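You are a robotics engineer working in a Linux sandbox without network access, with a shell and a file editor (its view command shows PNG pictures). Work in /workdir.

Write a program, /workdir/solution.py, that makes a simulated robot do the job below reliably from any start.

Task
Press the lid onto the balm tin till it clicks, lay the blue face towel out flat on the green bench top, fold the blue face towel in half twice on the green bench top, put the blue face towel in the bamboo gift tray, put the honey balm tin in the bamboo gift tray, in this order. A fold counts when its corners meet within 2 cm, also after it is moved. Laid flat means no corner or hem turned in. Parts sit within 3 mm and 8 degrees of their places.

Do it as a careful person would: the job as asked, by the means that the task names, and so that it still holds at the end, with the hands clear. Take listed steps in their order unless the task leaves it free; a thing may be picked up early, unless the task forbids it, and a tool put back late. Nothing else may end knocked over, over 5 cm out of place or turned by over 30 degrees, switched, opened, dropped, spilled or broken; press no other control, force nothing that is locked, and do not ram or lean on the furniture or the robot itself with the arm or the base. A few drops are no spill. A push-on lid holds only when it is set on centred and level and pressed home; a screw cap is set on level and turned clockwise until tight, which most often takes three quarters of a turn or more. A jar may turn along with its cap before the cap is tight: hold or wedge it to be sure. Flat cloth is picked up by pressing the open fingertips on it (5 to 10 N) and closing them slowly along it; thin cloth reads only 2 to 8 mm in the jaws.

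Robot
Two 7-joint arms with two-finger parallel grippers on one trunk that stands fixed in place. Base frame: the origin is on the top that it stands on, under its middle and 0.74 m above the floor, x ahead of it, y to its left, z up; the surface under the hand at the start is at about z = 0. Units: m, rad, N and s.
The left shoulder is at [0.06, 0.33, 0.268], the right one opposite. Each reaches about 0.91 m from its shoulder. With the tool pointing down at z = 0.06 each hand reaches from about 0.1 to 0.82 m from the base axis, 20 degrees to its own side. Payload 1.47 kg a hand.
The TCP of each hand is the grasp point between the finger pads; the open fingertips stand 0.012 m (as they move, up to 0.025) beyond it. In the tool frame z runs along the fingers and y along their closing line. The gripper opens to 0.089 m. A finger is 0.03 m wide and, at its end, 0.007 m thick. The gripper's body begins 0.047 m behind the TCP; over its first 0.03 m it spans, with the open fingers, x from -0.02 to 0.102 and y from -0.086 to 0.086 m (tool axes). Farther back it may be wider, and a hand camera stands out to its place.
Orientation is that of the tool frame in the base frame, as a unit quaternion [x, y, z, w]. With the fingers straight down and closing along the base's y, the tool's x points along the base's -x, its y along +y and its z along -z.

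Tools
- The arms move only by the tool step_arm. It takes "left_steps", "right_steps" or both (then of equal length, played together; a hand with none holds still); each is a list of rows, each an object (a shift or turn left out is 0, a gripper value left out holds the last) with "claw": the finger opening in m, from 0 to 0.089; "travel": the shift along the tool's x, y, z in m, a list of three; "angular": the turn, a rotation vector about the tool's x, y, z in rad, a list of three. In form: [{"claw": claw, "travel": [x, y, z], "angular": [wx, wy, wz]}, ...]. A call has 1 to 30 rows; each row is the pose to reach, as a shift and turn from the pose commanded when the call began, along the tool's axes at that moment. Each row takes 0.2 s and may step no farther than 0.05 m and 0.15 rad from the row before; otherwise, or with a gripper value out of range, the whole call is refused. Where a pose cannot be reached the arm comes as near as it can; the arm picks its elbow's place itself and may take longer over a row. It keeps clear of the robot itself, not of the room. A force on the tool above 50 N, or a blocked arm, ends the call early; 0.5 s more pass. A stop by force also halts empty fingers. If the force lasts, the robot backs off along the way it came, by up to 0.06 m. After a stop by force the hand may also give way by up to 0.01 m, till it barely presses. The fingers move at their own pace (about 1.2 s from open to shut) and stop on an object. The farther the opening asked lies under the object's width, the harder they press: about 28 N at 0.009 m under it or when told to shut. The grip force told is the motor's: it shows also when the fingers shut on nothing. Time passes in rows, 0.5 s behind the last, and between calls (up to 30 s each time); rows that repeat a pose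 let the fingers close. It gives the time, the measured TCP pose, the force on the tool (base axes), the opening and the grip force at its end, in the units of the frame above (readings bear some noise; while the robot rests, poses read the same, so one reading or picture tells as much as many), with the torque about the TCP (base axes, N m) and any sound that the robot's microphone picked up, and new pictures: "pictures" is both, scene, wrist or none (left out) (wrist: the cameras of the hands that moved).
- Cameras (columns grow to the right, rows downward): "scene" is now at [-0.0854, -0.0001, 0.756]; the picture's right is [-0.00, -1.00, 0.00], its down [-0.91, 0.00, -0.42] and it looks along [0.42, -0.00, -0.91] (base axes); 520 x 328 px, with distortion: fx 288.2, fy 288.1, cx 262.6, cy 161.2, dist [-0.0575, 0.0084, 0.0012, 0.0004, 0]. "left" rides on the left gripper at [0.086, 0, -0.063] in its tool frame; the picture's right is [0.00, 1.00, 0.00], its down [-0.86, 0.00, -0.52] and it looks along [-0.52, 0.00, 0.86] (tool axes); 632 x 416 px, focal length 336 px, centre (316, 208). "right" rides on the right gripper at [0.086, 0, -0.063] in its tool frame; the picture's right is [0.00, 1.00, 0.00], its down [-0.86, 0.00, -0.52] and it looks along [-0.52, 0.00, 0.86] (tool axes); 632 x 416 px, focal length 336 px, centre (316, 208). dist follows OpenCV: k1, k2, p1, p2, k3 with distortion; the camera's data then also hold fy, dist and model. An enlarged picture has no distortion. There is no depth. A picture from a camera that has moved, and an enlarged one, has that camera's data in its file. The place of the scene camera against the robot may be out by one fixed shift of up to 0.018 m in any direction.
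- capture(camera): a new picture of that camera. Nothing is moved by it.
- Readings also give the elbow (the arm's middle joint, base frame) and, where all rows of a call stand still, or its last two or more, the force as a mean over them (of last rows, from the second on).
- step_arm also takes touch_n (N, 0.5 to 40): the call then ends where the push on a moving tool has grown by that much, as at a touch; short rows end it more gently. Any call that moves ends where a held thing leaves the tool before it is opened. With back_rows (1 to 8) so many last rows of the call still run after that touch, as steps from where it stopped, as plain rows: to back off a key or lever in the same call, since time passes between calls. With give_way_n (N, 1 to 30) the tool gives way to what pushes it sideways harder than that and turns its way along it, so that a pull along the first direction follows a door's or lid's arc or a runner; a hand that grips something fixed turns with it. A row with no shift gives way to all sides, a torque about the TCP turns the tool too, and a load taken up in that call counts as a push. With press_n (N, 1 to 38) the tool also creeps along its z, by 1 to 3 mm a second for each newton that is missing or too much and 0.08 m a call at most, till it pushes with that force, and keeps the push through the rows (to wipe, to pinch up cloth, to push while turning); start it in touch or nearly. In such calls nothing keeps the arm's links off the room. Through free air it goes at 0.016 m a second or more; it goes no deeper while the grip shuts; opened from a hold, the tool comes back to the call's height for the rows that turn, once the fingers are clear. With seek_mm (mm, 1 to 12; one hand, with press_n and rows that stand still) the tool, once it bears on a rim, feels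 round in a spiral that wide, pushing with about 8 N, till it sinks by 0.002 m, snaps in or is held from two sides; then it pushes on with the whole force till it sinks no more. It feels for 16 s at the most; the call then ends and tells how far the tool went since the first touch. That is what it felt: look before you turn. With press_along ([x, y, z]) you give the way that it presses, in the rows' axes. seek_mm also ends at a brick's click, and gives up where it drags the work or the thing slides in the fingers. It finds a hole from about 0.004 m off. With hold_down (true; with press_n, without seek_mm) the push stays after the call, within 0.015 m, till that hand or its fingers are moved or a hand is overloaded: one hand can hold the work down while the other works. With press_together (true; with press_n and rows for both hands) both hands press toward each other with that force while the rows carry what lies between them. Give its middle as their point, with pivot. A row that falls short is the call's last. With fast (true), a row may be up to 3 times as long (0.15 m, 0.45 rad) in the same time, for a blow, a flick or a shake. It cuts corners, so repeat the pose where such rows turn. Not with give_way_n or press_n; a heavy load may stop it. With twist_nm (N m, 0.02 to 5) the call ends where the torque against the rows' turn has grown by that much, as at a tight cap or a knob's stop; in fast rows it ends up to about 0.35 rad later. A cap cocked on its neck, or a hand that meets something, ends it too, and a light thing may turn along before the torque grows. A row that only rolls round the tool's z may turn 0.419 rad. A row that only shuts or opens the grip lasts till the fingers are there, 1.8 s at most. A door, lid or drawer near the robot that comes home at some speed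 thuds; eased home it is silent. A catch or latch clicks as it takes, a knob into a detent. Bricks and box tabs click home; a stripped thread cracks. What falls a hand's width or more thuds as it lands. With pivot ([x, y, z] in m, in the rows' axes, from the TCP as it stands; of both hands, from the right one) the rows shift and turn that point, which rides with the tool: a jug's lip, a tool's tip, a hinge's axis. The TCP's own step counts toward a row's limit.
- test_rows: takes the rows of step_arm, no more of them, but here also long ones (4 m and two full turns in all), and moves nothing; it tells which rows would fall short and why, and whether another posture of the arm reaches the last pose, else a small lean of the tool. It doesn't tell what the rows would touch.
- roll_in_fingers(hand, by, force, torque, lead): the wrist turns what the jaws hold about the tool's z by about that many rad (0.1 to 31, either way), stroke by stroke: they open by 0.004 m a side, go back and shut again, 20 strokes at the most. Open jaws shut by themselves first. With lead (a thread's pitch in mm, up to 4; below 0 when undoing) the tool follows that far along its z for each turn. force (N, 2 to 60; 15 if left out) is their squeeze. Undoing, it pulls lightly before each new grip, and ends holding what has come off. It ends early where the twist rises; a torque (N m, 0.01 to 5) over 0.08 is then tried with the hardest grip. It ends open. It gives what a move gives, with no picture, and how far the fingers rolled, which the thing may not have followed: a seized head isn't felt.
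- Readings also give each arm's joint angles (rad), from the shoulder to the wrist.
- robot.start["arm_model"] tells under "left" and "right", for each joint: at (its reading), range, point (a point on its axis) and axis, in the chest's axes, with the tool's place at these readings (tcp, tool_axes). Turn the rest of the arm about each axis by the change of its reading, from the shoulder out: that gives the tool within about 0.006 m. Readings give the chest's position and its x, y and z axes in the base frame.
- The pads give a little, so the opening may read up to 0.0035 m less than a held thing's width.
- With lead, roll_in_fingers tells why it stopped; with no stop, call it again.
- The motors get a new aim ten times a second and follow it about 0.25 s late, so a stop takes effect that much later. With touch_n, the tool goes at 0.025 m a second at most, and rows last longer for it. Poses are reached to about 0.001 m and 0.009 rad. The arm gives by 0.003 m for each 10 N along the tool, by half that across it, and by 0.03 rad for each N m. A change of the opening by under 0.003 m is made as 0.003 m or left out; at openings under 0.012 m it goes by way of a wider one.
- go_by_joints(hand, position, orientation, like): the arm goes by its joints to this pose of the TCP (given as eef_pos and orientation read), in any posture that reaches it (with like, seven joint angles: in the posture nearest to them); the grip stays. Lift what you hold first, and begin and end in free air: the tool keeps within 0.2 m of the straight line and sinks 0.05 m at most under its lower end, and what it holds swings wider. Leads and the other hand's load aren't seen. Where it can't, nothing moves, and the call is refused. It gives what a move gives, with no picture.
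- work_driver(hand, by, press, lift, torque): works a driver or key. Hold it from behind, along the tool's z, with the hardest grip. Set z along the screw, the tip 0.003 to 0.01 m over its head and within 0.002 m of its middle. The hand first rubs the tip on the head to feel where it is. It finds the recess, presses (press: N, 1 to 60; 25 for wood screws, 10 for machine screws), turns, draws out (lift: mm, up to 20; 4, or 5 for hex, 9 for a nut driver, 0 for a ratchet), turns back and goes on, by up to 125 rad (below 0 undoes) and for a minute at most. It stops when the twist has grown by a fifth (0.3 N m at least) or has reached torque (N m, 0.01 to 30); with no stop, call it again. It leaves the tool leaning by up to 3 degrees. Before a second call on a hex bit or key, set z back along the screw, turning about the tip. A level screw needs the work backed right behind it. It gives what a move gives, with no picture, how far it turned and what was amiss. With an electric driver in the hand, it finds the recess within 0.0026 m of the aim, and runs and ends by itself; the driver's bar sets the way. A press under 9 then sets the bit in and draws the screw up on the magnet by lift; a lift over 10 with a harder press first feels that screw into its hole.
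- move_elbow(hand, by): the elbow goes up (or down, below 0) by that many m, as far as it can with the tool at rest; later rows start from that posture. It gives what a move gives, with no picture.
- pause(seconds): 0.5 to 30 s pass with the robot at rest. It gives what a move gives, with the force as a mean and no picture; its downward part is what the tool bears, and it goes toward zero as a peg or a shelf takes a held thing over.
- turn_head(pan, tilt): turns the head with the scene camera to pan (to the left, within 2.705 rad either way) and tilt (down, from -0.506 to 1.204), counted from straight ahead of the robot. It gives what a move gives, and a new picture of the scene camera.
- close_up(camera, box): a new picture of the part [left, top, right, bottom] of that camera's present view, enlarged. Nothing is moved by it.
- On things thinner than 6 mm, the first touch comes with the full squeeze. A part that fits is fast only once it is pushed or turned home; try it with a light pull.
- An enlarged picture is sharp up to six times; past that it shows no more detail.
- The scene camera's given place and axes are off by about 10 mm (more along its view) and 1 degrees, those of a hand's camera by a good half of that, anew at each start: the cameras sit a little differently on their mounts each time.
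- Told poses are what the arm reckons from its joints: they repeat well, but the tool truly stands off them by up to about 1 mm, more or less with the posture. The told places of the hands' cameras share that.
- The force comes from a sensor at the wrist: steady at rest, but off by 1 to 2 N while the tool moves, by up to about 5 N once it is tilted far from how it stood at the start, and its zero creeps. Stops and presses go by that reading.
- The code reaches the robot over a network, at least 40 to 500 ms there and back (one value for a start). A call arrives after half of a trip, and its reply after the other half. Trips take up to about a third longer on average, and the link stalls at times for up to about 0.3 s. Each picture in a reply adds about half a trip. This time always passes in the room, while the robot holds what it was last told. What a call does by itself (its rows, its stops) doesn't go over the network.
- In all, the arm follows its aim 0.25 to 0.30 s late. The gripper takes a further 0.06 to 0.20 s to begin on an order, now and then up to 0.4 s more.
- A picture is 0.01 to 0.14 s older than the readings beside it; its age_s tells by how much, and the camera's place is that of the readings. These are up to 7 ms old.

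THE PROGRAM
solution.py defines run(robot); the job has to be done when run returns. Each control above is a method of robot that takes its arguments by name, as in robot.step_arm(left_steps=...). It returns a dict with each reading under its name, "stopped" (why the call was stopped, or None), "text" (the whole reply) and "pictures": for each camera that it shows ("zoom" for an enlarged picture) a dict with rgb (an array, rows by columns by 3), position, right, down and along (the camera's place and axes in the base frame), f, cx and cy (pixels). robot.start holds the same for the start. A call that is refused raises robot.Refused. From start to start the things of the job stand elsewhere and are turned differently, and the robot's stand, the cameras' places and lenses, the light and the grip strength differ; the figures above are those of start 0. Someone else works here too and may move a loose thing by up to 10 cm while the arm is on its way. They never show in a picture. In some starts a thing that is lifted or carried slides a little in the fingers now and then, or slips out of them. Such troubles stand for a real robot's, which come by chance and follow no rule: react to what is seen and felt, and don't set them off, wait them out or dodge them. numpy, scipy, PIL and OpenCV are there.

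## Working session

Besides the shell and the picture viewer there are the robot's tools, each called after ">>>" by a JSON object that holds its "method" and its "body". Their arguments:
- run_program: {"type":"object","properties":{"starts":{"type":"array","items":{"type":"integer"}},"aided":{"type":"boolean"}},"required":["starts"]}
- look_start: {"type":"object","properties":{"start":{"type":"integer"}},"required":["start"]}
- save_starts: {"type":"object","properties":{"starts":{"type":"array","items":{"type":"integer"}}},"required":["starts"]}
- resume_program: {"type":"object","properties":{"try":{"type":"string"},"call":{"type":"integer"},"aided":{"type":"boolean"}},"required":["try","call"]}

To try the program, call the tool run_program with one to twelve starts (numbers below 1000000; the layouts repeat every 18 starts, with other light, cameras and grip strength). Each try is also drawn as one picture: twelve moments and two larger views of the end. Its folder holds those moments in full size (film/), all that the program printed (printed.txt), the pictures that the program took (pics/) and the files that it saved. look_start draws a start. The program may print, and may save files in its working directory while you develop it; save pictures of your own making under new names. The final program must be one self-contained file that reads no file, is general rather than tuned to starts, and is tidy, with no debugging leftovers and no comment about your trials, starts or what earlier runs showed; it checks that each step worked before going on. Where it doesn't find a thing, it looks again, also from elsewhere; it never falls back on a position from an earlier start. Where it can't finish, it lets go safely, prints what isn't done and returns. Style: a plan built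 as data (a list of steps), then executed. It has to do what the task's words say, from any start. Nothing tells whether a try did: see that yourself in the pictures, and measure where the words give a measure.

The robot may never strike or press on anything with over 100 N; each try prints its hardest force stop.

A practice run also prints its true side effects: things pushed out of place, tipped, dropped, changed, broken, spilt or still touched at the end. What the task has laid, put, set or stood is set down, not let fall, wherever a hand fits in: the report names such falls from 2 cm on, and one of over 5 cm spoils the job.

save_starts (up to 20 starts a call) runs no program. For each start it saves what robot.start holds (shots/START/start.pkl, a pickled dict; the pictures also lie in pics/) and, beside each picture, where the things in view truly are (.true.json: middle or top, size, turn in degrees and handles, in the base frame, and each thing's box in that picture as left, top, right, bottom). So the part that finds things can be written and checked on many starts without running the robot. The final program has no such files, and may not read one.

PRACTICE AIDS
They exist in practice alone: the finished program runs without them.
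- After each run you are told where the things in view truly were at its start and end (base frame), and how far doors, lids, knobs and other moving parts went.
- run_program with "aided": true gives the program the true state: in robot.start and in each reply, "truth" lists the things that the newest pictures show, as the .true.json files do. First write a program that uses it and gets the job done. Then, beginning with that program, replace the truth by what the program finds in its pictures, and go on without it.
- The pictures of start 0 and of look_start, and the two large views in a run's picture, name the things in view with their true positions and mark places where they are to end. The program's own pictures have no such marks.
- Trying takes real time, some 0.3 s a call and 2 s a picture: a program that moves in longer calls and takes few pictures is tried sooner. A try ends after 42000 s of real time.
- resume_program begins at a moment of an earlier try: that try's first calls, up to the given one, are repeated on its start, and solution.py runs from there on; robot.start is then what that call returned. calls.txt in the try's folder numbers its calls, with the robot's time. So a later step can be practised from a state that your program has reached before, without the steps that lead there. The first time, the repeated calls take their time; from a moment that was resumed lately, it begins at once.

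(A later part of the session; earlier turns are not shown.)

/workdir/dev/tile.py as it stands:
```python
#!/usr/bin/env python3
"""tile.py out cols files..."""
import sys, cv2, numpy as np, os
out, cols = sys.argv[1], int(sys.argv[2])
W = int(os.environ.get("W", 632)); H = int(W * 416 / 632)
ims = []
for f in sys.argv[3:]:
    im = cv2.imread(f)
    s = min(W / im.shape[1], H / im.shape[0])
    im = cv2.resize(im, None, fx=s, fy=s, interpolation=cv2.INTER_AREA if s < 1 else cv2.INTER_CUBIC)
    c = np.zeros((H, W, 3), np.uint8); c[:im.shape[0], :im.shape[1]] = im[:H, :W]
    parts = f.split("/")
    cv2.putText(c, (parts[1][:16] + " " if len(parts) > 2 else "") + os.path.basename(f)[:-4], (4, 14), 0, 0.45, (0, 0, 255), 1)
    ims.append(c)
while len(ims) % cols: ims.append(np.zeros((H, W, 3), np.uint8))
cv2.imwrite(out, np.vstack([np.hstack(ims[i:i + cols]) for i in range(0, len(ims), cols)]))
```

>>> {"method": "resume_program", "body": {"try": "045_start91", "call": 184, "aided": true}}

```text
start 91: the program ran to its end; ended at 1766 s after 563 calls; force stops 0; side effects: none; picture: runs/046_start91/film.png
truly, at the start (base frame, m): balm tin lid middle [0.097, 0.176, 0.006], turned -11.0 degrees; blue face towel middle [0.435, -0.24, 0.02], its own corners [[0.42, -0.137, 0.019], [0.509, -0.172, 0.003], [0.487, -0.183, 0.029], [0.297, -0.32, 0.003]], 26% lying open; green bench top top [0.315, 0.005, 0.0], turned -90.0 degrees; bamboo gift tray inside top [0.475, 0.335, 0.005], turned -9.0 degrees; honey balm tin middle [0.286, 0.235, 0.022], turned 45.0 degrees; balm board middle [0.257, 0.3, 0.005], turned -90.0 degrees; bamboo gift tray middle [0.475, 0.335, 0.014], turned -9.0 degrees
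truly, at the end (base frame, m): balm tin lid middle [0.309, 0.418, 0.027], turned 164.0 degrees; blue face towel middle [0.475, 0.349, 0.017], its own corners [[0.558, 0.438, 0.009], [0.546, 0.448, 0.013], [0.55, 0.447, 0.018], [0.555, 0.433, 0.024]], 26% lying open; green bench top top [0.315, 0.005, 0.0], turned -90.0 degrees; bamboo gift tray inside top [0.475, 0.335, 0.005], turned -9.0 degrees; honey balm tin middle [0.308, 0.427, 0.026], turned 175.0 degrees; balm board middle [0.257, 0.3, 0.005], turned -90.0 degrees; bamboo gift tray middle [0.475, 0.335, 0.014], turned -9.0 degrees
undone 2 spread 17/21 alarms [] real 1246
```

```bash
cd /workdir; grep -v go_by_joints runs/046_start91/log.txt | cut -c1-200 | head -30; W=400 python3 dev/tile.py v/a.png 4 $(ls runs/046_start91/pics/*_left.png | sort -t/ -k4 -n | sed -n 2,13p)
```

```text
find the bench's edges and the tray
   walls [ 0.693 -0.595] tray [0.472 0.335] [0.216 0.34 ] -9.823715209960938 zone [0.58  0.077]
put the tin in the tray
  trouble: the lid is not where it showed
  trouble: the lid is not where it showed
put the tin in the tray
  trouble: the lid is not where it showed
  trouble: the lid is not where it showed
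put the tin in the tray
  trouble: the lid is not where it showed
  trouble: the lid is not where it showed
put the tin in the tray
  trouble: the lid is not where it showed
  trouble: the lid is not where it showed
   OWN end [[0.558, 0.438, 0.009], [0.546, 0.448, 0.013], [0.55, 0.447, 0.018], [0.555, 0.433, 0.024]] open 0.26 top 0.042 max h 17 3d 21
UNDONE ['put the tin in the tray', 'take the hands clear'] real 1246
```

View /workdir/v/a.png

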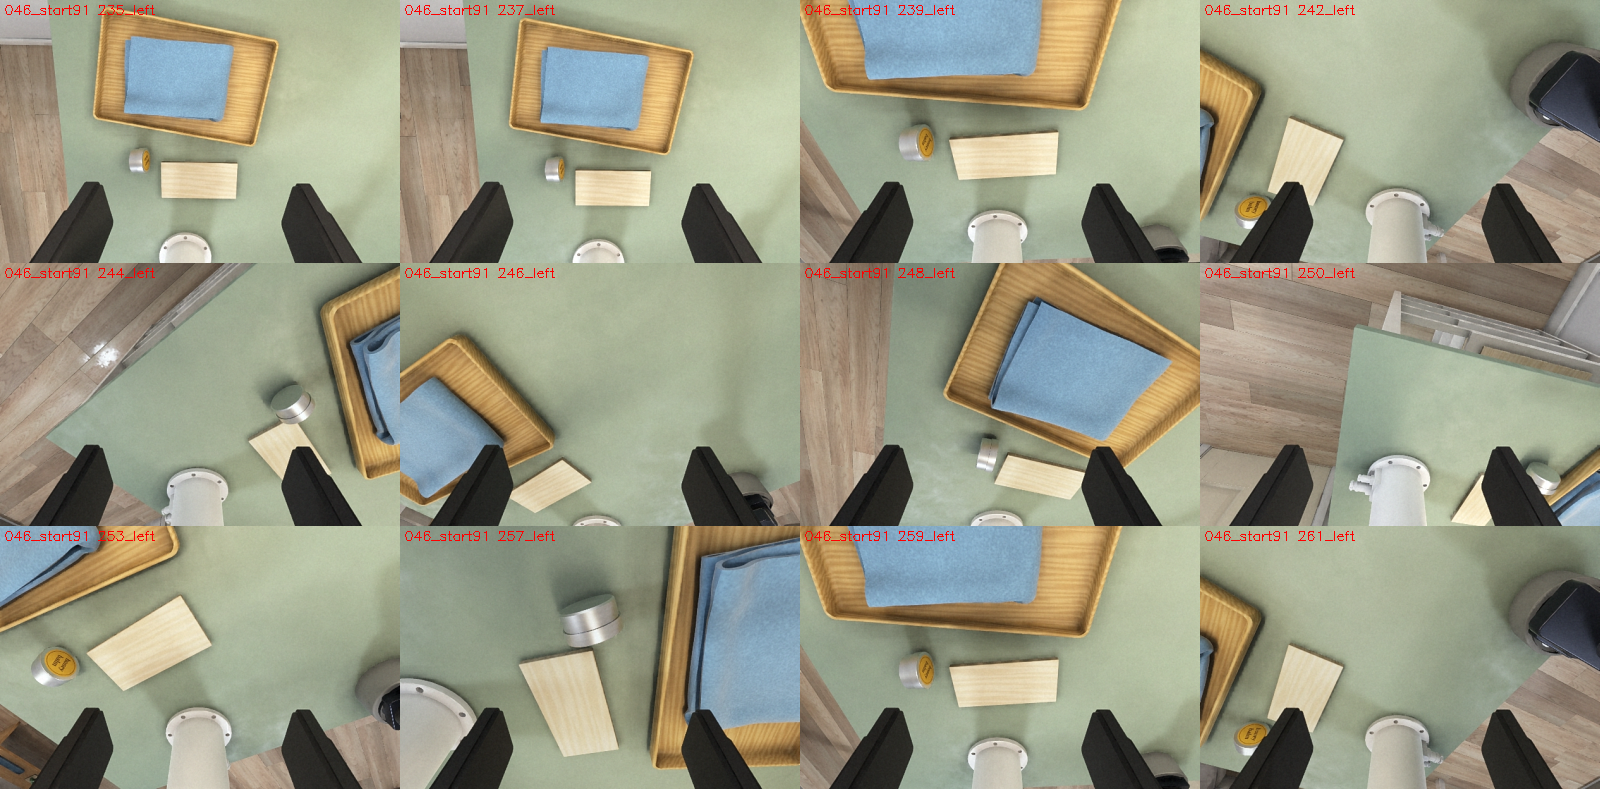

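```bash
cd /workdir && wc -l src/*.py && cat src/a_core.py src/b_sight.py
```

```text
  360 src/a_core.py
  196 src/b_sight.py
  103 src/c_cloth.py
  117 src/d_work.py
  240 src/e_tin.py
  366 src/f_towel.py
   66 src/z_plan.py
 1448 total
"""Close the balm tin, flatten and fold the face towel, and pack both into the gift tray."""
from collections import Counter, namedtuple
from contextlib import suppress
from itertools import combinations

import cv2
import numpy as np
from scipy.ndimage import gaussian_filter1d, minimum_filter1d
from scipy.optimize import least_squares
from scipy.spatial.transform import Rotation

SIDE = {"left": 1.0, "right": -1.0}
BASE = {"left": np.array([0.06, 0.33]), "right": np.array([0.06, -0.33])}
OPEN = 0.089            # widest opening of a gripper
TIP = 0.0245            # nearly shut fingertips beyond the TCP
WRIST = 0.271           # wrist behind those fingertips
SHOULDER_Z = 0.268
HEAD_POST = (0.0, 0.0)


class Trouble(Exception):
    """A step did not go as it should."""


# ---------------------------------------------------------------- geometry

def unit(v):
    return np.asarray(v, float) / np.linalg.norm(v)


def way(a):
    return np.array([np.cos(a), np.sin(a)])


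def angle(v):
    return float(np.arctan2(v[1], v[0]))


def wrap(a):
    return (a + np.pi) % (2 * np.pi) - np.pi


def across(v):
    return np.array([-v[1], v[0]])


def gap(a, b):
    return float(np.linalg.norm(np.subtract(a[:2], b[:2])))


def beyond(value, limit):
    return np.maximum(0, value - limit)


def pose(xy, z, heading, lean=(0.0, 0.0)):
    """A hand's pose: the place of the shut fingertips, the direction of the camera's side,
    and the horizontal direction that the fingers point to, times their angle from the plumb."""
    return np.array([xy[0], xy[1], z, heading, lean[0], lean[1]], float)


def axes(p):
    c, s = way(p[3])
    return Rotation.from_rotvec([p[5], -p[4], 0]).as_matrix() @ np.array([[c, s, 0], [s, -c, 0], [0, 0, -1.0]])


def tcp(p):
    return p[:3] - TIP * axes(p)[:, 2]


def raised(p, z):
    return np.r_[p[:2], z, p[3:]]


def backed(p, by):
    return np.r_[p[:3] - by * axes(p)[:, 2], p[3:]]


def shortening(width):
    """How far the fingertips draw back as the jaws open."""
    return TIP + 0.030 - np.sqrt(0.055 ** 2 - (width / 2 - 0.009) ** 2)


def azimuth(hand, xy):
    return angle(np.asarray(xy)[:2] - BASE[hand])


def nearest_heading(hand, xy, heading, prefer=None):
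    """The same closing line, turned by half turns into the wrist's range."""
    outward = azimuth(hand, xy)
    options = [a for a in heading + np.pi * np.arange(-3, 4) if abs(a - outward) <= 2.55]
    return min(options, key=lambda a: abs(a - (outward if prefer is None else prefer)))


def overreach(hand, p):
    """How far the wrist would be too near to its shoulder or too far from it."""
    wrist = backed(p, WRIST)
    out, up = gap(wrist, BASE[hand]), wrist[2] - SHOULDER_Z
    return max(0.0, np.interp(up, [0.04, 0.19], [0.225, 0.13]) - out, np.hypot(out - 0.076, up) - 0.62)


def hull(p, width=OPEN):
    """The camera, the knuckles and the wrist of a hand as circles seen from above: their places and radii."""
    span = max(0.035, 0.022 + width / 2)
    balls = np.array([[0.086, 0.02, -0.09, 0.025], [0.086, -0.02, -0.09, 0.025], [0, span, -0.09, 0.02],
                      [0, -span, -0.09, 0.02], [0, 0, -0.17, 0.045], [0, 0, -0.28, 0.045]])
    return p[:2] + balls[:, :3] @ axes(p)[:2].T, balls[:, 3]


def near_post(p):
    places, radii = hull(p)
    return (np.linalg.norm(places - HEAD_POST, axis=1) - radii).min() < 0.05


def past_post(poses):
    """The poses turned, all the same way and as little as keeps the hand off the head's post."""
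    turns = [[next((a for a in sign * np.arange(0, 1.7, 0.2) if not near_post(p + [0, 0, 0, a, 0, 0])), sign * 1.6) for p in poses]
             for sign in (1, -1)]
    return [p + [0, 0, 0, a, 0, 0] for p, a in zip(poses, min(turns, key=lambda turn: abs(sum(turn))))]


def in_reach(hand, p, along=None):
    """The pose with the least added lean, radial or along a given line, that the arm reaches."""
    along = way(azimuth(hand, p)) if along is None else along
    options = [p + np.r_[0, 0, 0, 0, along * a] for a in sorted(np.arange(-0.6, 0.61, 0.025), key=abs)]
    return min(options, key=lambda o: round(overreach(hand, o), 3))


# ---------------------------------------------------------------- arms

Surroundings = namedtuple("Surroundings", "walls other_wrist")


class Arm:
    """One arm's kinematics, to foresee where its elbow goes."""

    def __init__(self, start, hand):
        model, chest = start["arm_model"][hand], np.array(start["chest position"])
        self.hand = hand
        self.at, self.range = np.array(model["at"]), np.array(model["range"])
        self.points, self.tcp = np.array(model["point"]) + chest, np.array(model["tcp"]) + chest
        self.axes = np.array([unit(a) for a in model["axis"]])
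        self.tool = np.array(model["tool_axes"]).T
        self.skews = [np.cross(np.eye(3), a) for a in self.axes]

    def chain(self, q):
        turn, shift, points, lines = np.eye(3), np.zeros(3), np.empty((7, 3)), np.empty((7, 3))
        for i, (k, point, a) in enumerate(zip(self.skews, self.points, q - self.at)):
            points[i], lines[i] = turn @ point + shift, turn @ self.axes[i]
            turn = turn @ (np.eye(3) + np.sin(a) * k + (1 - np.cos(a)) * k @ k)
            shift = points[i] - turn @ point
        return turn @ self.tcp + shift, turn @ self.tool, points, lines

    def jacobian(self, q):
        place, tool, points, lines = self.chain(q)
        return place, tool, np.vstack([np.cross(lines, place - points).T, lines.T])

    def follow(self, q, p):
        """The joint angles after the least motion to a pose close by, and the error left."""
        goal, frame = tcp(p), axes(p)
        for _ in range(4):
            place, tool, jacobian = self.jacobian(q)
            error = np.r_[goal - place, cv2.Rodrigues(frame @ tool.T)[0].ravel()]
            if np.abs(error).max() < 5e-4:
                break
            step = jacobian.T @ np.linalg.solve(jacobian @ jacobian.T + 1e-4 * np.eye(6), error)
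            q = np.clip(q + step * min(1, 0.4 / np.abs(step).max()), *self.range.T)
        return q, np.abs(error).max()

    def swings(self, q, p, around):
        """The ways to swing the elbow while the hand stays at its pose, each a list of postures."""
        floor, idle = min(self.strain(q, around)[0] - 0.002, 0.02), np.linalg.svd(self.jacobian(q)[2])[2][-1]
        for motion in (idle, -idle):
            postures = [q]
            while len(postures) < 12:
                ahead, error = self.follow(postures[-1] + 0.4 * motion, p)
                if error > 0.002 or self.play(ahead).min() < 0.01 or self.strain(ahead, around)[0] < floor:
                    break
                idle_there = np.linalg.svd(self.jacobian(ahead)[2])[2][-1]
                postures, motion = postures + [ahead], idle_there * np.sign(idle_there @ motion)
                yield postures[1:]

    def play(self, q):
        return np.minimum(q - self.range[:, 0], self.range[:, 1] - q)

    def strain(self, q, around):
        """How far the elbow and the forearm stay from the walls, and how awkward the posture is all in all."""
        _, _, points, lines = self.chain(q)
        elbow, wrist, out = points[3], points[4], SIDE[self.hand] * lines[3]
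        balls = np.array([elbow + 0.085 * out, elbow - 0.02 * out, wrist + 0.2 * SIDE[self.hand] * lines[4] + 0.07 * out,
                          wrist + 0.03 * lines[5], wrist - 0.03 * lines[5]])
        room = min(around.walls[0] - balls[:, 0].max(), balls[:, 1].min() - around.walls[1]) - 0.05
        swung = abs((elbow[:2] - BASE[self.hand]) @ across(way(azimuth(self.hand, wrist))))
        return room, (4 * beyond(1, room / 0.05) ** 2 + 0.3 * beyond(1, room / 0.12) + 3 * beyond(swung, 0.16)
                      + 12 * beyond(0.14, gap(elbow, HEAD_POST)) + 12 * beyond(0.27, np.linalg.norm(elbow - around.other_wrist))
                      + 2 * (beyond(1, self.play(q) / [0.7, 0.3, 0.7, 0.04, 0.3, 0.3, 0.3]) ** 2).sum())

    def foresee(self, q, rows, around):
        """The arm's room and strain, now and at each row."""
        states = [self.strain(q, around)]
        for p in rows:
            q, error = self.follow(q, p)
            states.append(np.add(self.strain(q, around), [0, 3 * (error > 0.004)]))
        return np.transpose(states)


def rows_along(starts, paths, step):
    """Even rows through the hands' waypoints, as many for one hand as for the other."""
    rows, last = {hand: [] for hand in paths}, dict(starts)
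    for goals in zip(*paths.values()):
        moves = {hand: goal - last[hand] for hand, goal in zip(paths, goals)}
        count = max(1, *(int(np.ceil(max((np.linalg.norm(m[:3]) + TIP * np.linalg.norm(m[4:])) / step,
                                         np.linalg.norm(m[3:]) / 0.135))) for m in moves.values()))
        for hand, move in moves.items():
            rows[hand] += [last[hand] + move * (i + 1) / count for i in range(count)]
            last[hand] = last[hand] + move
    return rows


class Rig:
    """The robot, moved by poses in the base frame."""

    def __init__(self, robot):
        self.robot, self.state = robot, robot.start
        self.arms = {hand: Arm(robot.start, hand) for hand in SIDE}
        self.walls = np.array([0.58, -0.48])    # x ahead and y to the right: taken as near until they are seen
        self.walls_seen, self.clicked = False, False
        self.aims = {hand: self.pose(hand) for hand in SIDE}

    def call(self, name, **arguments):
        try:
            reply = getattr(self.robot, name)(**arguments)
        except self.robot.Refused as refusal:
            raise Trouble(f"{name} was refused: {refusal}") from refusal
        if "left_eef_pos" in reply:
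            self.state = reply
        self.clicked |= any(sound in str(reply.get("heard")) for sound in ("snap", "click"))
        return reply

    def width(self, hand):
        return self.state[hand + "_width"]

    def holds(self, hand):
        return 0.0015 < self.width(hand) < 0.06 and self.state[hand + "_gripper_force"] > 1

    def joints(self, hand):
        return np.array(self.state[hand + "_joint angles"])

    def frame(self, hand):
        return np.array(self.state[hand + "_eef_pos"]), Rotation.from_quat(self.state[hand + "_orientation"]).as_matrix()

    def pose(self, hand):
        place, tool = self.frame(hand)
        slant = np.hypot(*tool[:2, 2])
        lean = tool[:2, 2] / max(slant, 1e-9) * np.arctan2(slant, -tool[2, 2])
        heading = angle(Rotation.from_rotvec([-lean[1], lean[0], 0]).apply(tool[:, 0]))
        q = self.joints(hand)
        wound = -SIDE[hand] * (q[0] + q[2] - q[6])
        tip = place + TIP * tool[:, 2]
        return pose(tip, tip[2], wound + wrap(heading - wound), lean)

    def crowding(self, p, width):
        """How far the hand would come too near to a wall."""
        places, radii = hull(p, width)
        return beyond(((places - self.walls) * [1, -1] + radii[:, None]).max(), -0.012)

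    def around(self, hand):
        other, = SIDE.keys() - {hand}
        return Surroundings(self.walls, backed(self.aims[other], WRIST)[:3])

    def ease_posture(self, hand, rows):
        """Swings the elbow beforehand, in short stages, if the rows would take it near a wall or a limit."""
        arm, here, q = self.arms[hand], self.pose(hand), self.joints(hand)

        def cost(swing):
            strains = arm.foresee(([q] + swing)[-1], rows, self.around(hand))[1]
            return (strains * 0.96 ** np.arange(len(strains))).max() + 0.02 * len(swing) + 0.1 * bool(swing)

        if cost([]) > 0.3 and here[2] > 0.011:
            with suppress(Trouble):
                for like in min([[], *arm.swings(q, here, self.around(hand))], key=cost):
                    self.call("go_by_joints", hand=hand, position=tcp(here).tolist(), like=like.tolist(),
                              orientation=Rotation.from_matrix(axes(here)).as_quat().tolist())

    def safe_rows(self, hand, rows):
        """How many of the rows to go before the elbow is seen to again."""
        rooms, strains = self.arms[hand].foresee(self.joints(hand), rows, self.around(hand))
        tight = np.r_[strains[1:] > max(0.4, strains[0] + 0.15), True].argmax()
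        close = np.r_[(rooms[1:] < min(0.015, rooms[0] - 0.002)) & self.walls_seen, True].argmax()
        return min(close, len(rows) if tight == len(rows) else max(2, tight - 1))

    def step(self, rows, claws, **options):
        """Plays rows of poses in one call; tells whether a touch ended it."""
        steps = {}
        for hand, poses in rows.items():
            place, tool = self.frame(hand)
            steps[hand + "_steps"] = [dict({} if claw is None else {"claw": float(claw)}, travel=(tool.T @ (tcp(p) - place)).tolist(),
                                           angular=Rotation.from_matrix(tool.T @ axes(p)).as_rotvec().tolist())
                                      for p, claw in zip(poses, np.broadcast_to(claws[hand], len(poses)))]
        stopped = self.call("step_arm", **steps, **options)["stopped"]
        if stopped and "as much as was asked" not in stopped:
            raise Trouble(stopped)
        if not stopped and any(np.linalg.norm(self.pose(hand)[:3] - poses[-1][:3]) > 0.02 for hand, poses in rows.items()):
            raise Trouble("a hand fell short")
        return bool(stopped)

    def move(self, paths, step=0.045, claw=None, rest=0, ahead=None, **options):
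        """Leads the hands through their waypoints; `ahead` holds those that are to follow later.
        Tells whether a touch ended the move."""
        claws = claw if isinstance(claw, dict) else dict.fromkeys(paths, claw)
        rows = rows_along({hand: self.pose(hand) for hand in paths}, {hand: np.atleast_2d(path) for hand, path in paths.items()}, step)
        later = {}
        for hand, poses in rows.items():
            width = self.width(hand) if claws[hand] is None else claws[hand]
            allowed = max(0.01, self.crowding(self.pose(hand), width) + 0.002)
            if self.walls_seen and any(self.crowding(p, width) > allowed for p in poses):
                raise Trouble(f"the {hand} hand would come too near to a wall")
            later[hand] = rows_along({hand: poses[-1]}, {hand: (ahead or {}).get(hand, [])}, 0.045)[hand]
            poses += poses[-1:] * rest
            self.aims[hand] = poses[-1]
        while any(rows.values()):
            for hand in SIDE:
                self.ease_posture(hand, rows.get(hand, []) + later.get(hand, []))
            while not (count := min(self.safe_rows(hand, poses[:30]) for hand, poses in rows.items())):
                if all(np.abs(poses[0] - self.pose(hand)).max() < 0.012 for hand, poses in rows.items()):
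                    raise Trouble("an arm would come too near to a wall")
                rows = {hand: [(self.pose(hand) + poses[0]) / 2] + poses for hand, poses in rows.items()}
            if self.step({hand: poses[:count] for hand, poses in rows.items()}, claws, **options):
                return True
            rows = {hand: poses[count:] for hand, poses in rows.items()}
        return False

    def arc(self, hand, goal, height):
        """Waypoints up, round the arm's base and down to a pose."""
        here = self.pose(hand)
        top = max(height, min(here[2], goal[2]))
        first, last = raised(here, max(top, here[2])), raised(goal, max(top, goal[2]))
        points = []
        for t in np.linspace(0, 1, 7):
            p = first + t * (last - first)
            bow = (1 - t) * min(gap(first, BASE[hand]), 0.28) + t * min(gap(last, BASE[hand]), 0.28)
            p[:2] = BASE[hand] + max(gap(p, BASE[hand]), bow) * way(azimuth(hand, p))
            points.append(in_reach(hand, p))
        return past_post(points) + [goal]

    def travel(self, goals, height=0.12, **options):
        """Takes the hands to their poses through free air."""
        self.move({hand: self.arc(hand, goal, height) for hand, goal in goals.items()}, **options)

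    def set_claw(self, hands, *widths, **options):
        return self.call("step_arm", **{hand + "_steps": [{"claw": w} for w in widths] for hand in hands}, **options)

    def set_free(self):
        """Lowers the hands till what they hold bears on something, opens them and lifts them clear."""
        for hand in list(filter(self.holds, SIDE)):
            self.move({hand: in_reach(hand, raised(self.pose(hand), 0.0))}, step=0.005, touch_n=2)
            self.set_claw([hand], self.width(hand) + 0.02)
        for hand in SIDE:
            if self.pose(hand)[2] < 0.1:
                self.move({hand: in_reach(hand, raised(self.pose(hand), 0.12))})
        self.set_claw(SIDE, OPEN)


# ---------------------------------------------------------------- sight

CELL = 0.003                                # the bench is mapped in cells of this size
GRID = np.stack(np.meshgrid(np.arange(-0.12, 0.9, CELL), np.arange(-1.0, 0.85, CELL), indexing="ij"), -1)
FINGERTIPS = np.array([[-0.0492, 0.0225, 0.101], [0.0492, 0.0225, 0.101]])  # open, in a true hand camera's axes
TRAY_RIM, TRAY_FLOOR, TRAY_INSIDE = 0.028, 0.005, np.array([0.2, 0.326])
YELLOW_RADIUS = {"lid": 0.0215, "tin": 0.0235}      # of the lid's label and of the balm


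def cell(xy):
    index = np.round((np.asarray(xy)[..., :2] - GRID[0, 0]) / CELL).astype(int)
    return index[..., 0].clip(0, GRID.shape[0] - 1), index[..., 1].clip(0, GRID.shape[1] - 1)


def opened(mask, size):
    return cv2.morphologyEx(mask.astype(np.uint8), cv2.MORPH_OPEN, np.ones((size, size))) > 0


def grown(mask, size):
    return cv2.dilate(mask.astype(np.uint8), np.ones((size, size))) > 0


def outlines(mask):
    """The outlines of a mask's patches, the largest first."""
    found, nesting = cv2.findContours(mask.astype(np.uint8), cv2.RETR_CCOMP, cv2.CHAIN_APPROX_NONE)
    return sorted((c[:, 0] for i, c in enumerate(found) if nesting[0, i, 3] < 0), key=cv2.contourArea, reverse=True)


def finger_mask(rgb):
    """The black fingers, which enter a hand camera's picture from below."""
    soft = cv2.GaussianBlur(rgb.astype(np.float32), (0, 0), 0.7)
    grey = soft.mean(2)
    dark, light = np.percentile(grey[-40:], 6), np.median(grey[:len(grey) * 3 // 4])
    colour = cv2.GaussianBlur(soft - grey[..., None], (0, 0), 1.0)
    tinge = np.linalg.norm(colour - np.median(colour[-40:][grey[-40:] < dark + 8], axis=0), axis=2)
    _, labels = cv2.connectedComponents(opened(grey + tinge < dark + 0.4 * (light - dark), 5).astype(np.uint8))
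    return np.isin(labels, labels[-1]) & (labels > 0)


def find_fingertips(picture):
    """Where a hand camera sees its open fingertips, from the picture's centre and over the focal length."""
    rows, columns = np.nonzero(opened(finger_mask(picture["rgb"]), 9))
    seen = []
    for half in (columns < picture["cx"], columns >= picture["cx"]):
        if half.sum() < 2000:
            return None
        end = half & (rows < rows[half].min() + 4)
        if np.ptp(columns[end]) > 36:
            return None
        seen.append([columns[end].mean() - picture["cx"], rows[end].mean() - 1.5 - picture["cy"]])
    seen = np.array(seen) / picture["f"]
    (left, right), slant = seen[:, 0], seen[0, 1] - seen[1, 1]
    return seen if abs(slant) < 0.025 and 0.65 < right - left < 1.45 and abs(left + right) < 0.4 else None


def mount_error(fingertips):
    """The likeliest shift and turn of a hand camera on its mount."""
    def misfit(error):
        points = Rotation.from_rotvec(-error[3:]).apply(FINGERTIPS - error[:3])
        return np.r_[(points[:, :2] / points[:, 2:] - fingertips).ravel() / 0.0015,
                     error / [0.004, 0.004, 0.008, 0.006, 0.006, 0.006]]

    return least_squares(misfit, np.zeros(6)).x


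def commonest(colours, guess):
    for _ in range(6):
        near = colours[np.linalg.norm(colours - guess, axis=1) < 0.07]
        guess = near.mean(0) if len(near) > 200 else guess
    return guess


class View:
    """A hand camera's picture with its corrected place, and its colours as against the bench's."""

    def __init__(self, picture, mount, tint):
        told = np.array([picture["right"], picture["down"], picture["along"]]).T
        self.place = picture["position"] + told @ mount[:3]
        self.axes = told @ Rotation.from_rotvec(mount[3:]).as_matrix()
        self.focal, self.centre = picture["f"], np.array([picture["cx"], picture["cy"]])
        logs = np.log(cv2.GaussianBlur(picture["rgb"].astype(np.float32), (0, 0), 1.0) + 6)
        self.light, chroma = logs.mean(2), logs[..., [0, 2]] - logs[..., 1:2]
        self.known = ~grown(finger_mask(picture["rgb"]), 7)
        if tint is None:
            near = np.stack([self.from_above(chroma[..., i]) for i in (0, 1)], -1)[
                self.from_above(self.known) & (GRID[..., 0] < 0.55) & (np.abs(GRID[..., 1]) < 0.45)]
            tint = commonest(near, np.median(near, axis=0))
        self.tint = tint
        self.red, self.blue = np.moveaxis(chroma - tint, -1, 0).astype(np.float32)
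        self.greenish = (np.hypot(self.red, self.blue) < 0.11) & self.known
        self.edges = np.hypot(*np.gradient(cv2.GaussianBlur(logs[..., 0], (0, 0), 1.0)))

    def bare(self):
        """The cells that show bare bench: wide stretches of its colour without an edge."""
        _, labels = cv2.connectedComponents(opened(self.greenish & (self.edges < 0.02), 3).astype(np.uint8), connectivity=4)
        labels = cv2.remap(labels.astype(np.float32), self.pixels(GRID, 0.0).clip(-9, 9999), None, cv2.INTER_NEAREST).astype(int)
        areas = np.bincount(labels.ravel()) * CELL ** 2
        return (labels > 0) & (areas[labels] > 0.017)

    def rays(self, pixels):
        return np.c_[(np.atleast_2d(pixels) - self.centre) / self.focal, np.ones(len(np.atleast_2d(pixels)))] @ self.axes.T

    def ground(self, pixels, z):
        rays = self.rays(pixels)
        return self.place[:2] + rays[:, :2] * (z - self.place[2]) / rays[:, 2:]

    def pixels(self, xy, z):
        seen = (np.concatenate([xy, np.full(xy.shape[:-1] + (1,), z)], -1) - self.place) @ self.axes
        return (self.centre + self.focal * seen[..., :2] / np.maximum(seen[..., 2:], 1e-3)).astype(np.float32)

    def from_above(self, layer, z=0.0, points=GRID):
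        """A layer of the picture sampled at an array of points on a level plane."""
        sample = cv2.remap(layer.astype(np.float32), self.pixels(points, z).clip(-9, 9999), None, cv2.INTER_LINEAR)
        return sample > 0.5 if layer.dtype == bool else sample

    def cut_off(self, outline):
        """Which points of an outline lie at the picture's border or at the fingers."""
        rim = grown(~np.pad(self.known, 1), 7)[1:-1, 1:-1]
        return rim[outline[:, 1], outline[:, 0]]


def find_walls(view):
    """Where the bench ends ahead and to the right."""
    votes = 2.0 * view.from_above(view.greenish) - view.from_above(view.known & (view.blue - view.red < 0.3))
    votes = votes * (GRID[..., 0] > 0.1) * (GRID[..., 1] < 0.0)
    within = np.cumsum(np.cumsum(votes, 0)[:, ::-1], 1)[:, ::-1]
    corner = GRID[np.unravel_index(within.argmax(), within.shape)]
    return corner if corner[0] > 0.45 and corner[1] < -0.4 else None


class Tray:
    """The tray as one view shows it. Its own axes point away from the robot and to the left."""

    def __init__(self, view, outline):
        middle, size, turn = cv2.minAreaRect(view.ground(outline, TRAY_RIM).astype(np.float32))
        length = way(np.radians(turn) + (size[1] > size[0]) * np.pi / 2)
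        self.middle, self.size, self.length = np.array(middle), np.sort(size), length * np.sign(length[1])
        self.axes = np.array([-across(self.length), self.length])
        self.whole = not view.cut_off(outline).any()
        self.right_edge = self.middle[1] - np.abs(self.axes[:, 1]) @ TRAY_INSIDE / 2

    def local(self, xy):
        return (np.asarray(xy)[..., :2] - self.middle) @ self.axes.T

    def at(self, ahead, left):
        return self.middle + np.array([ahead, left]) @ self.axes

    def holds(self, xy, margin):
        return bool((np.abs(self.local(xy)) < TRAY_INSIDE / 2 - margin).all())


def find_tray(view):
    for outline in outlines(opened((view.red - view.blue > 0.3) & (view.blue < -0.12) & view.known, 3))[:1]:
        tray = Tray(view, outline)
        if tray.size[0] > 0.08:
            return tray
    return None


def fit_disc(view, outline, radius):
    """The middle in space of a round face of known radius, its slope and the outline's misfit."""
    rays = view.rays(outline)

    def misfit(disc):
        normal = np.r_[-disc[3:], 1]
        points = view.place + rays * ((disc[:3] - view.place) @ normal / (rays @ normal))[:, None]
        return np.r_[np.linalg.norm(points - disc[:3], axis=1) - radius, 0.008 * disc[3:]] / 0.0005

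    fit = least_squares(misfit, np.r_[view.ground(outline, 0.02).mean(0), 0.02, 0, 0], loss="soft_l1")
    return fit.x[:3], fit.x[3:], 0.0005 * np.sqrt(np.mean(fit.fun ** 2))


def find_discs(view):
    """The yellow faces in view: the lid's label, which bears print, and the balm in the open tin."""
    found = {}
    for level in (-0.04, 0.0, 0.04, 0.08, 0.14, 0.22, 0.32, 0.45):
        for outline in outlines(opened((view.blue < -level) & view.known, 3)):
            extent = np.sort(cv2.minAreaRect(view.ground(outline, 0.02).astype(np.float32))[1])
            if not 0.025 < extent[0] <= extent[1] < 0.07 or len(outline) < 50 or view.cut_off(outline).mean() > 0.1:
                continue
            hull = np.zeros(view.light.shape, np.uint8)
            cv2.fillConvexPoly(hull, cv2.convexHull(outline), 1)
            depth = cv2.distanceTransform(hull, cv2.DIST_L2, 3)
            face = depth > 0.35 * depth.max()
            strokes = cv2.morphologyEx(np.where(hull, view.light, view.light[face].min()).astype(np.float32),
                                       cv2.MORPH_BLACKHAT, np.ones((int(0.3 * depth.max()) * 2 + 1,) * 2))
            print_depth = np.percentile(strokes[face], 90)
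            kind = "lid" if print_depth > 0.06 else "tin"
            rim = outlines(hull)[0]
            place, slope, error = fit_disc(view, rim, YELLOW_RADIUS[kind])
            doubt = abs(level + np.log(0.58 + 0.5 * np.exp(np.median(view.blue[face]))))   # 0: half way to the rim's colour
            if error < 0.001 and -0.005 < place[2] < 0.055 and doubt < found.get(kind, {"doubt": 1})["doubt"]:
                found[kind] = {"place": place, "slope": slope, "doubt": doubt}
    return found
```

```bash
cd /workdir && cat src/c_cloth.py src/d_work.py
```

```text
# ---------------------------------------------------------------- the towel's shape

TOWEL_LENGTH, TOWEL_WIDTH = 0.41, 0.295


def blue_mask(view):
    return opened((view.blue - view.red > 0.24) & (view.red < -0.04) & view.known, 3)


def fit_line(points):
    """A point and the direction of the line that most of the points keep to."""
    line = cv2.fitLine(np.asarray(points, np.float32), cv2.DIST_HUBER, 0.001, 1e-5, 1e-3).ravel().astype(float)
    return line[2:], line[:2]


def crossing(first, second):
    (a, u), (b, v) = first, second
    return a + u * ((b - a) @ across(v)) / (u @ across(v))


def distances(points, a, b):
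    """From each point to the stretch between a and b."""
    share = np.clip((points - a) @ (b - a) / gap(a, b) ** 2, 0, 1)
    return np.linalg.norm(points - a - share[:, None] * (b - a), axis=1)


class Corner:
    """A point of the towel's outline, with the directions of the two edges that leave it."""

    def __init__(self, place, edges):
        self.place, self.edges = place, edges
        self.inward = unit(edges[0] + edges[1])
        self.opening = float(np.arccos(edges[0] @ edges[1]))


class Cloth:
    """The towel's outline on the bench as one view shows it, in points 2 mm apart."""

    def __init__(self, view, outline, z):
        self.view, self.z = view, z
        rough = gaussian_filter1d(view.ground(outline, z), 1.0, axis=0, mode="wrap")
        run = np.r_[0, np.cumsum(np.linalg.norm(np.diff(rough, axis=0), axis=1))]
        marks = np.arange(0, run[-1], 0.002)
        self.points = np.stack([np.interp(marks, run, column) for column in rough.T], 1)
        self.seen = np.interp(marks, run, view.cut_off(outline)) == 0
        self.whole = bool(self.seen.all())
        moments = cv2.moments(self.points.astype(np.float32) * 1000)
        self.middle = np.array([moments["m10"], moments["m01"]]) / moments["m00"] / 1000
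        self.spread = moments["m00"] / 1e6 / (TOWEL_LENGTH * TOWEL_WIDTH)

    def depth(self, xy):
        """How far a point lies inside the outline."""
        return cv2.pointPolygonTest(self.points.astype(np.float32) * 1000, tuple(1000.0 * xy), True) / 1000

    def corners(self, span=15):
        ahead, behind = (np.roll(self.points, shift, 0) - self.points for shift in (-span, span))
        openings = np.abs(wrap(np.arctan2(*ahead.T) - np.arctan2(*behind.T)))
        found = []
        for i in np.nonzero((openings == minimum_filter1d(openings, 2 * span + 1, mode="wrap")) & (openings < 2.3))[0]:
            sides = [(i + sign * np.arange(3, span + 8)) % len(self.points) for sign in (1, -1)]
            sides = [side[self.seen[side]] for side in sides]
            if not self.seen[i] or min(map(len, sides)) < 8 or self.depth(self.points[i] + (ahead[i] + behind[i]) / 3) < 0:
                continue
            lines = [fit_line(self.points[side]) for side in sides]
            edges = [u * np.sign(u @ (a - self.points[i])) for a, u in lines]
            sharp = crossing(*lines) if abs(edges[0] @ edges[1]) < 0.9 else self.points[i]
            found.append(Corner(sharp if gap(sharp, self.points[i]) < 0.008 else self.points[i], edges))
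        return found

    def quad(self):
        """The corners of the four-sided figure that fits best (near left, far left, far right, near right),
        and how far figure and outline stray from each other."""
        box = cv2.boxPoints(cv2.minAreaRect(self.points.astype(np.float32) * 1000)).astype(float) / 1000
        box = np.array(sorted(box, key=lambda p: -angle(p - box.mean(0))))
        owner = np.argmin([distances(self.points, a, b) for a, b in zip(box, np.roll(box, -1, 0))], axis=0)
        if np.bincount(owner, minlength=4).min() < 10:
            return box, np.inf
        lines = [fit_line(self.points[owner == side]) for side in range(4)]
        quad = np.array([crossing(lines[side - 1], lines[side]) for side in range(4)])
        stray = np.min([distances(self.points, a, b) for a, b in zip(quad, np.roll(quad, -1, 0))], axis=0).max()
        return quad, max(stray, *(-self.depth(corner) for corner in quad))

    def smooth(self):
        """Whether no edge shows well inside the outline, as that of a turned corner would."""
        inside = cv2.fillPoly(np.zeros(GRID.shape[:2], np.uint8), [np.stack(cell(self.points)[::-1], 1).astype(np.int32)], 1)
        inner = CELL * cv2.distanceTransform(inside, cv2.DIST_L2, 5) > 0.024
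        return (self.view.from_above(self.view.edges, self.z)[inner] > 0.05).sum() < 16

    def edge_along(self, a, b):
        """How plainly an edge shows along the middle of the stretch from a to b."""
        band = np.linspace(a, b, 41)[12:29, None] + np.linspace(-0.03, 0.03, 61)[:, None] * across(unit(b - a))
        return float(np.percentile(self.view.from_above(self.view.edges, 0.01, band).max(1), 25))


def cloth_patches(view, z):
    """What shows of the towel, the largest patch first."""
    return [Cloth(view, outline, z) for outline in outlines(blue_mask(view)) if cv2.contourArea(outline) > 1500]


def find_cloth(view, z=0.005):
    return next(iter(cloth_patches(view, z)), None)


# ---------------------------------------------------------------- the work place

PARKED = {"left": pose((0.36, 0.46), 0.25, 0.4), "right": pose((0.36, -0.30), 0.30, 0.1)}


def looking_down(hand, xy, height, heading=0.0):
    """The pose that holds a hand's camera plumb over a point, with the fingers out of its way."""
    p = pose(xy, height, heading, 0.35 * way(heading))
    p[:3] -= axes(p) @ [0.086, 0, -0.063 - TIP]
    return in_reach(hand, p)


def away(xy):
    return np.linalg.norm(GRID - np.asarray(xy)[:2], axis=-1)


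class Bench:
    """What the hands' cameras have shown of the work place."""

    def __init__(self, rig):
        self.rig = rig
        self.fingertips = {hand: [] for hand in SIDE}
        self.tints = dict.fromkeys(SIDE)
        self.bare = np.zeros(GRID.shape[:2], bool)
        self.discs = {}
        self.tray = None
        for hand, picture in rig.state.get("pictures", {}).items():
            self.calibrate(hand, picture)

    def calibrate(self, hand, picture):
        seen = find_fingertips(picture) if hand in SIDE and self.rig.width(hand) > OPEN - 0.001 else None
        if seen is not None:
            self.fingertips[hand].append(seen)

    def look(self, hand):
        picture = self.rig.call("capture", camera=hand)["pictures"][hand]
        self.calibrate(hand, picture)
        if not self.fingertips[hand]:
            raise Trouble(f"the {hand} camera doesn't show its fingertips")
        view = View(picture, mount_error(np.median(self.fingertips[hand], axis=0)), self.tints[hand])
        self.tints[hand] = view.tint
        known = view.from_above(view.known)
        self.bare[known] = view.bare()[known]
        return view

    def look_from(self, hand, p):
        self.rig.travel({hand: p}, claw=OPEN, rest=1)
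        return self.look(hand)

    def park(self, *hands):
        goals = {hand: PARKED[hand] for hand in hands or SIDE if gap(self.rig.pose(hand), PARKED[hand]) > 0.02}
        if goals:
            self.rig.travel(goals, claw=OPEN)

    def clear(self):
        return all(self.rig.pose(hand)[2] > 0.15 for hand in SIDE)

    def find_walls(self):
        for xy, heading in (((0.33, -0.25), 2.4), ((0.36, -0.28), 2.1), ((0.38, -0.18), 2.6)):
            walls = find_walls(self.look_from("right", pose(xy, 0.31, heading)))
            if walls is not None:
                self.rig.walls, self.rig.walls_seen = walls, True
                return self.park("right")
        raise Trouble("the bench's edges are not in sight")

    def find_tray(self):
        """Looks down on the whole tray; gives that view."""
        x = self.rig.walls[0] - 0.24
        places = [(x, 0.3), (x, 0.1), (x, 0.5), (x - 0.1, 0.3)] if self.tray is None else [self.tray.middle, (x, 0.3)]
        for _ in range(6):
            view = self.look_from("left", looking_down("left", places.pop(0), 0.46))
            tray = find_tray(view)
            if tray and tray.whole:
                self.tray = tray
                return view
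            places = ([tray.middle] if tray else []) + places + [(x, 0.2), (x, 0.4)]
        raise Trouble("the tray is not in sight")

    def survey(self):
        self.find_walls()
        self.find_tray()

    def surveyed(self):
        return self.rig.walls_seen and self.tray is not None

    def zone(self):
        """The far left corner of where the towel is spread out: beside the tray, clear of the walls,
        and so that the near right corner is not too close to the right arm's base."""
        x = min(0.58, self.rig.walls[0] - 0.10)
        least = self.rig.walls[1] + TOWEL_LENGTH + 0.12
        options = np.linspace(max(least, self.tray.right_edge - 0.08), least, 30)
        near_right = np.c_[np.full(30, x - TOWEL_WIDTH), options - TOWEL_LENGTH + 0.02] - BASE["right"]
        return np.array([x, options[np.argmin(10 * beyond(0.22, np.linalg.norm(near_right, axis=1)) + np.abs(options - 0.1))]])

    def find_disc(self, kind):
        """Looks round the left arm's base till the lid or the tin shows; gives its rough place."""
        sweep = [(-0.1, 0.33), (-1.1, 0.27), (0.9, 0.31), (-0.7, 0.48), (0.3, 0.45), (1.8, 0.28), (-0.55, 0.25), (0.4, 0.25)]
        while kind not in self.discs and sweep:
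            outward, distance = sweep.pop(0)
            xy = np.minimum(BASE["left"] + distance * way(outward), [self.rig.walls[0] - 0.14, np.inf])
            view = self.look_from("left", pose(xy, 0.2, outward))
            self.discs.update({name: disc["place"] for name, disc in find_discs(view).items()})
        if kind not in self.discs:
            raise Trouble(f"the {kind} is not in sight")
        return self.discs[kind]

    def free_spot(self, clearance, nearest, cost):
        """The bare spot in the left hand's reach where a cost, given on the grid, is least."""
        bare = ~opened(~self.bare, 3)
        room = CELL * cv2.distanceTransform(bare.astype(np.uint8), cv2.DIST_L2, 5)
        fit = ((room > clearance) & (away(BASE["left"]) > nearest) & (away(BASE["left"]) < 0.6) & (away((0, 0)) > 0.2)
               & (GRID[..., 0] < self.rig.walls[0] - 0.17) & (GRID[..., 0] > 0.02) & (GRID[..., 1] > -0.16))
        if not fit.any():
            raise Trouble("no free spot is in sight")
        return GRID[fit][cost[fit].argmin()]
```

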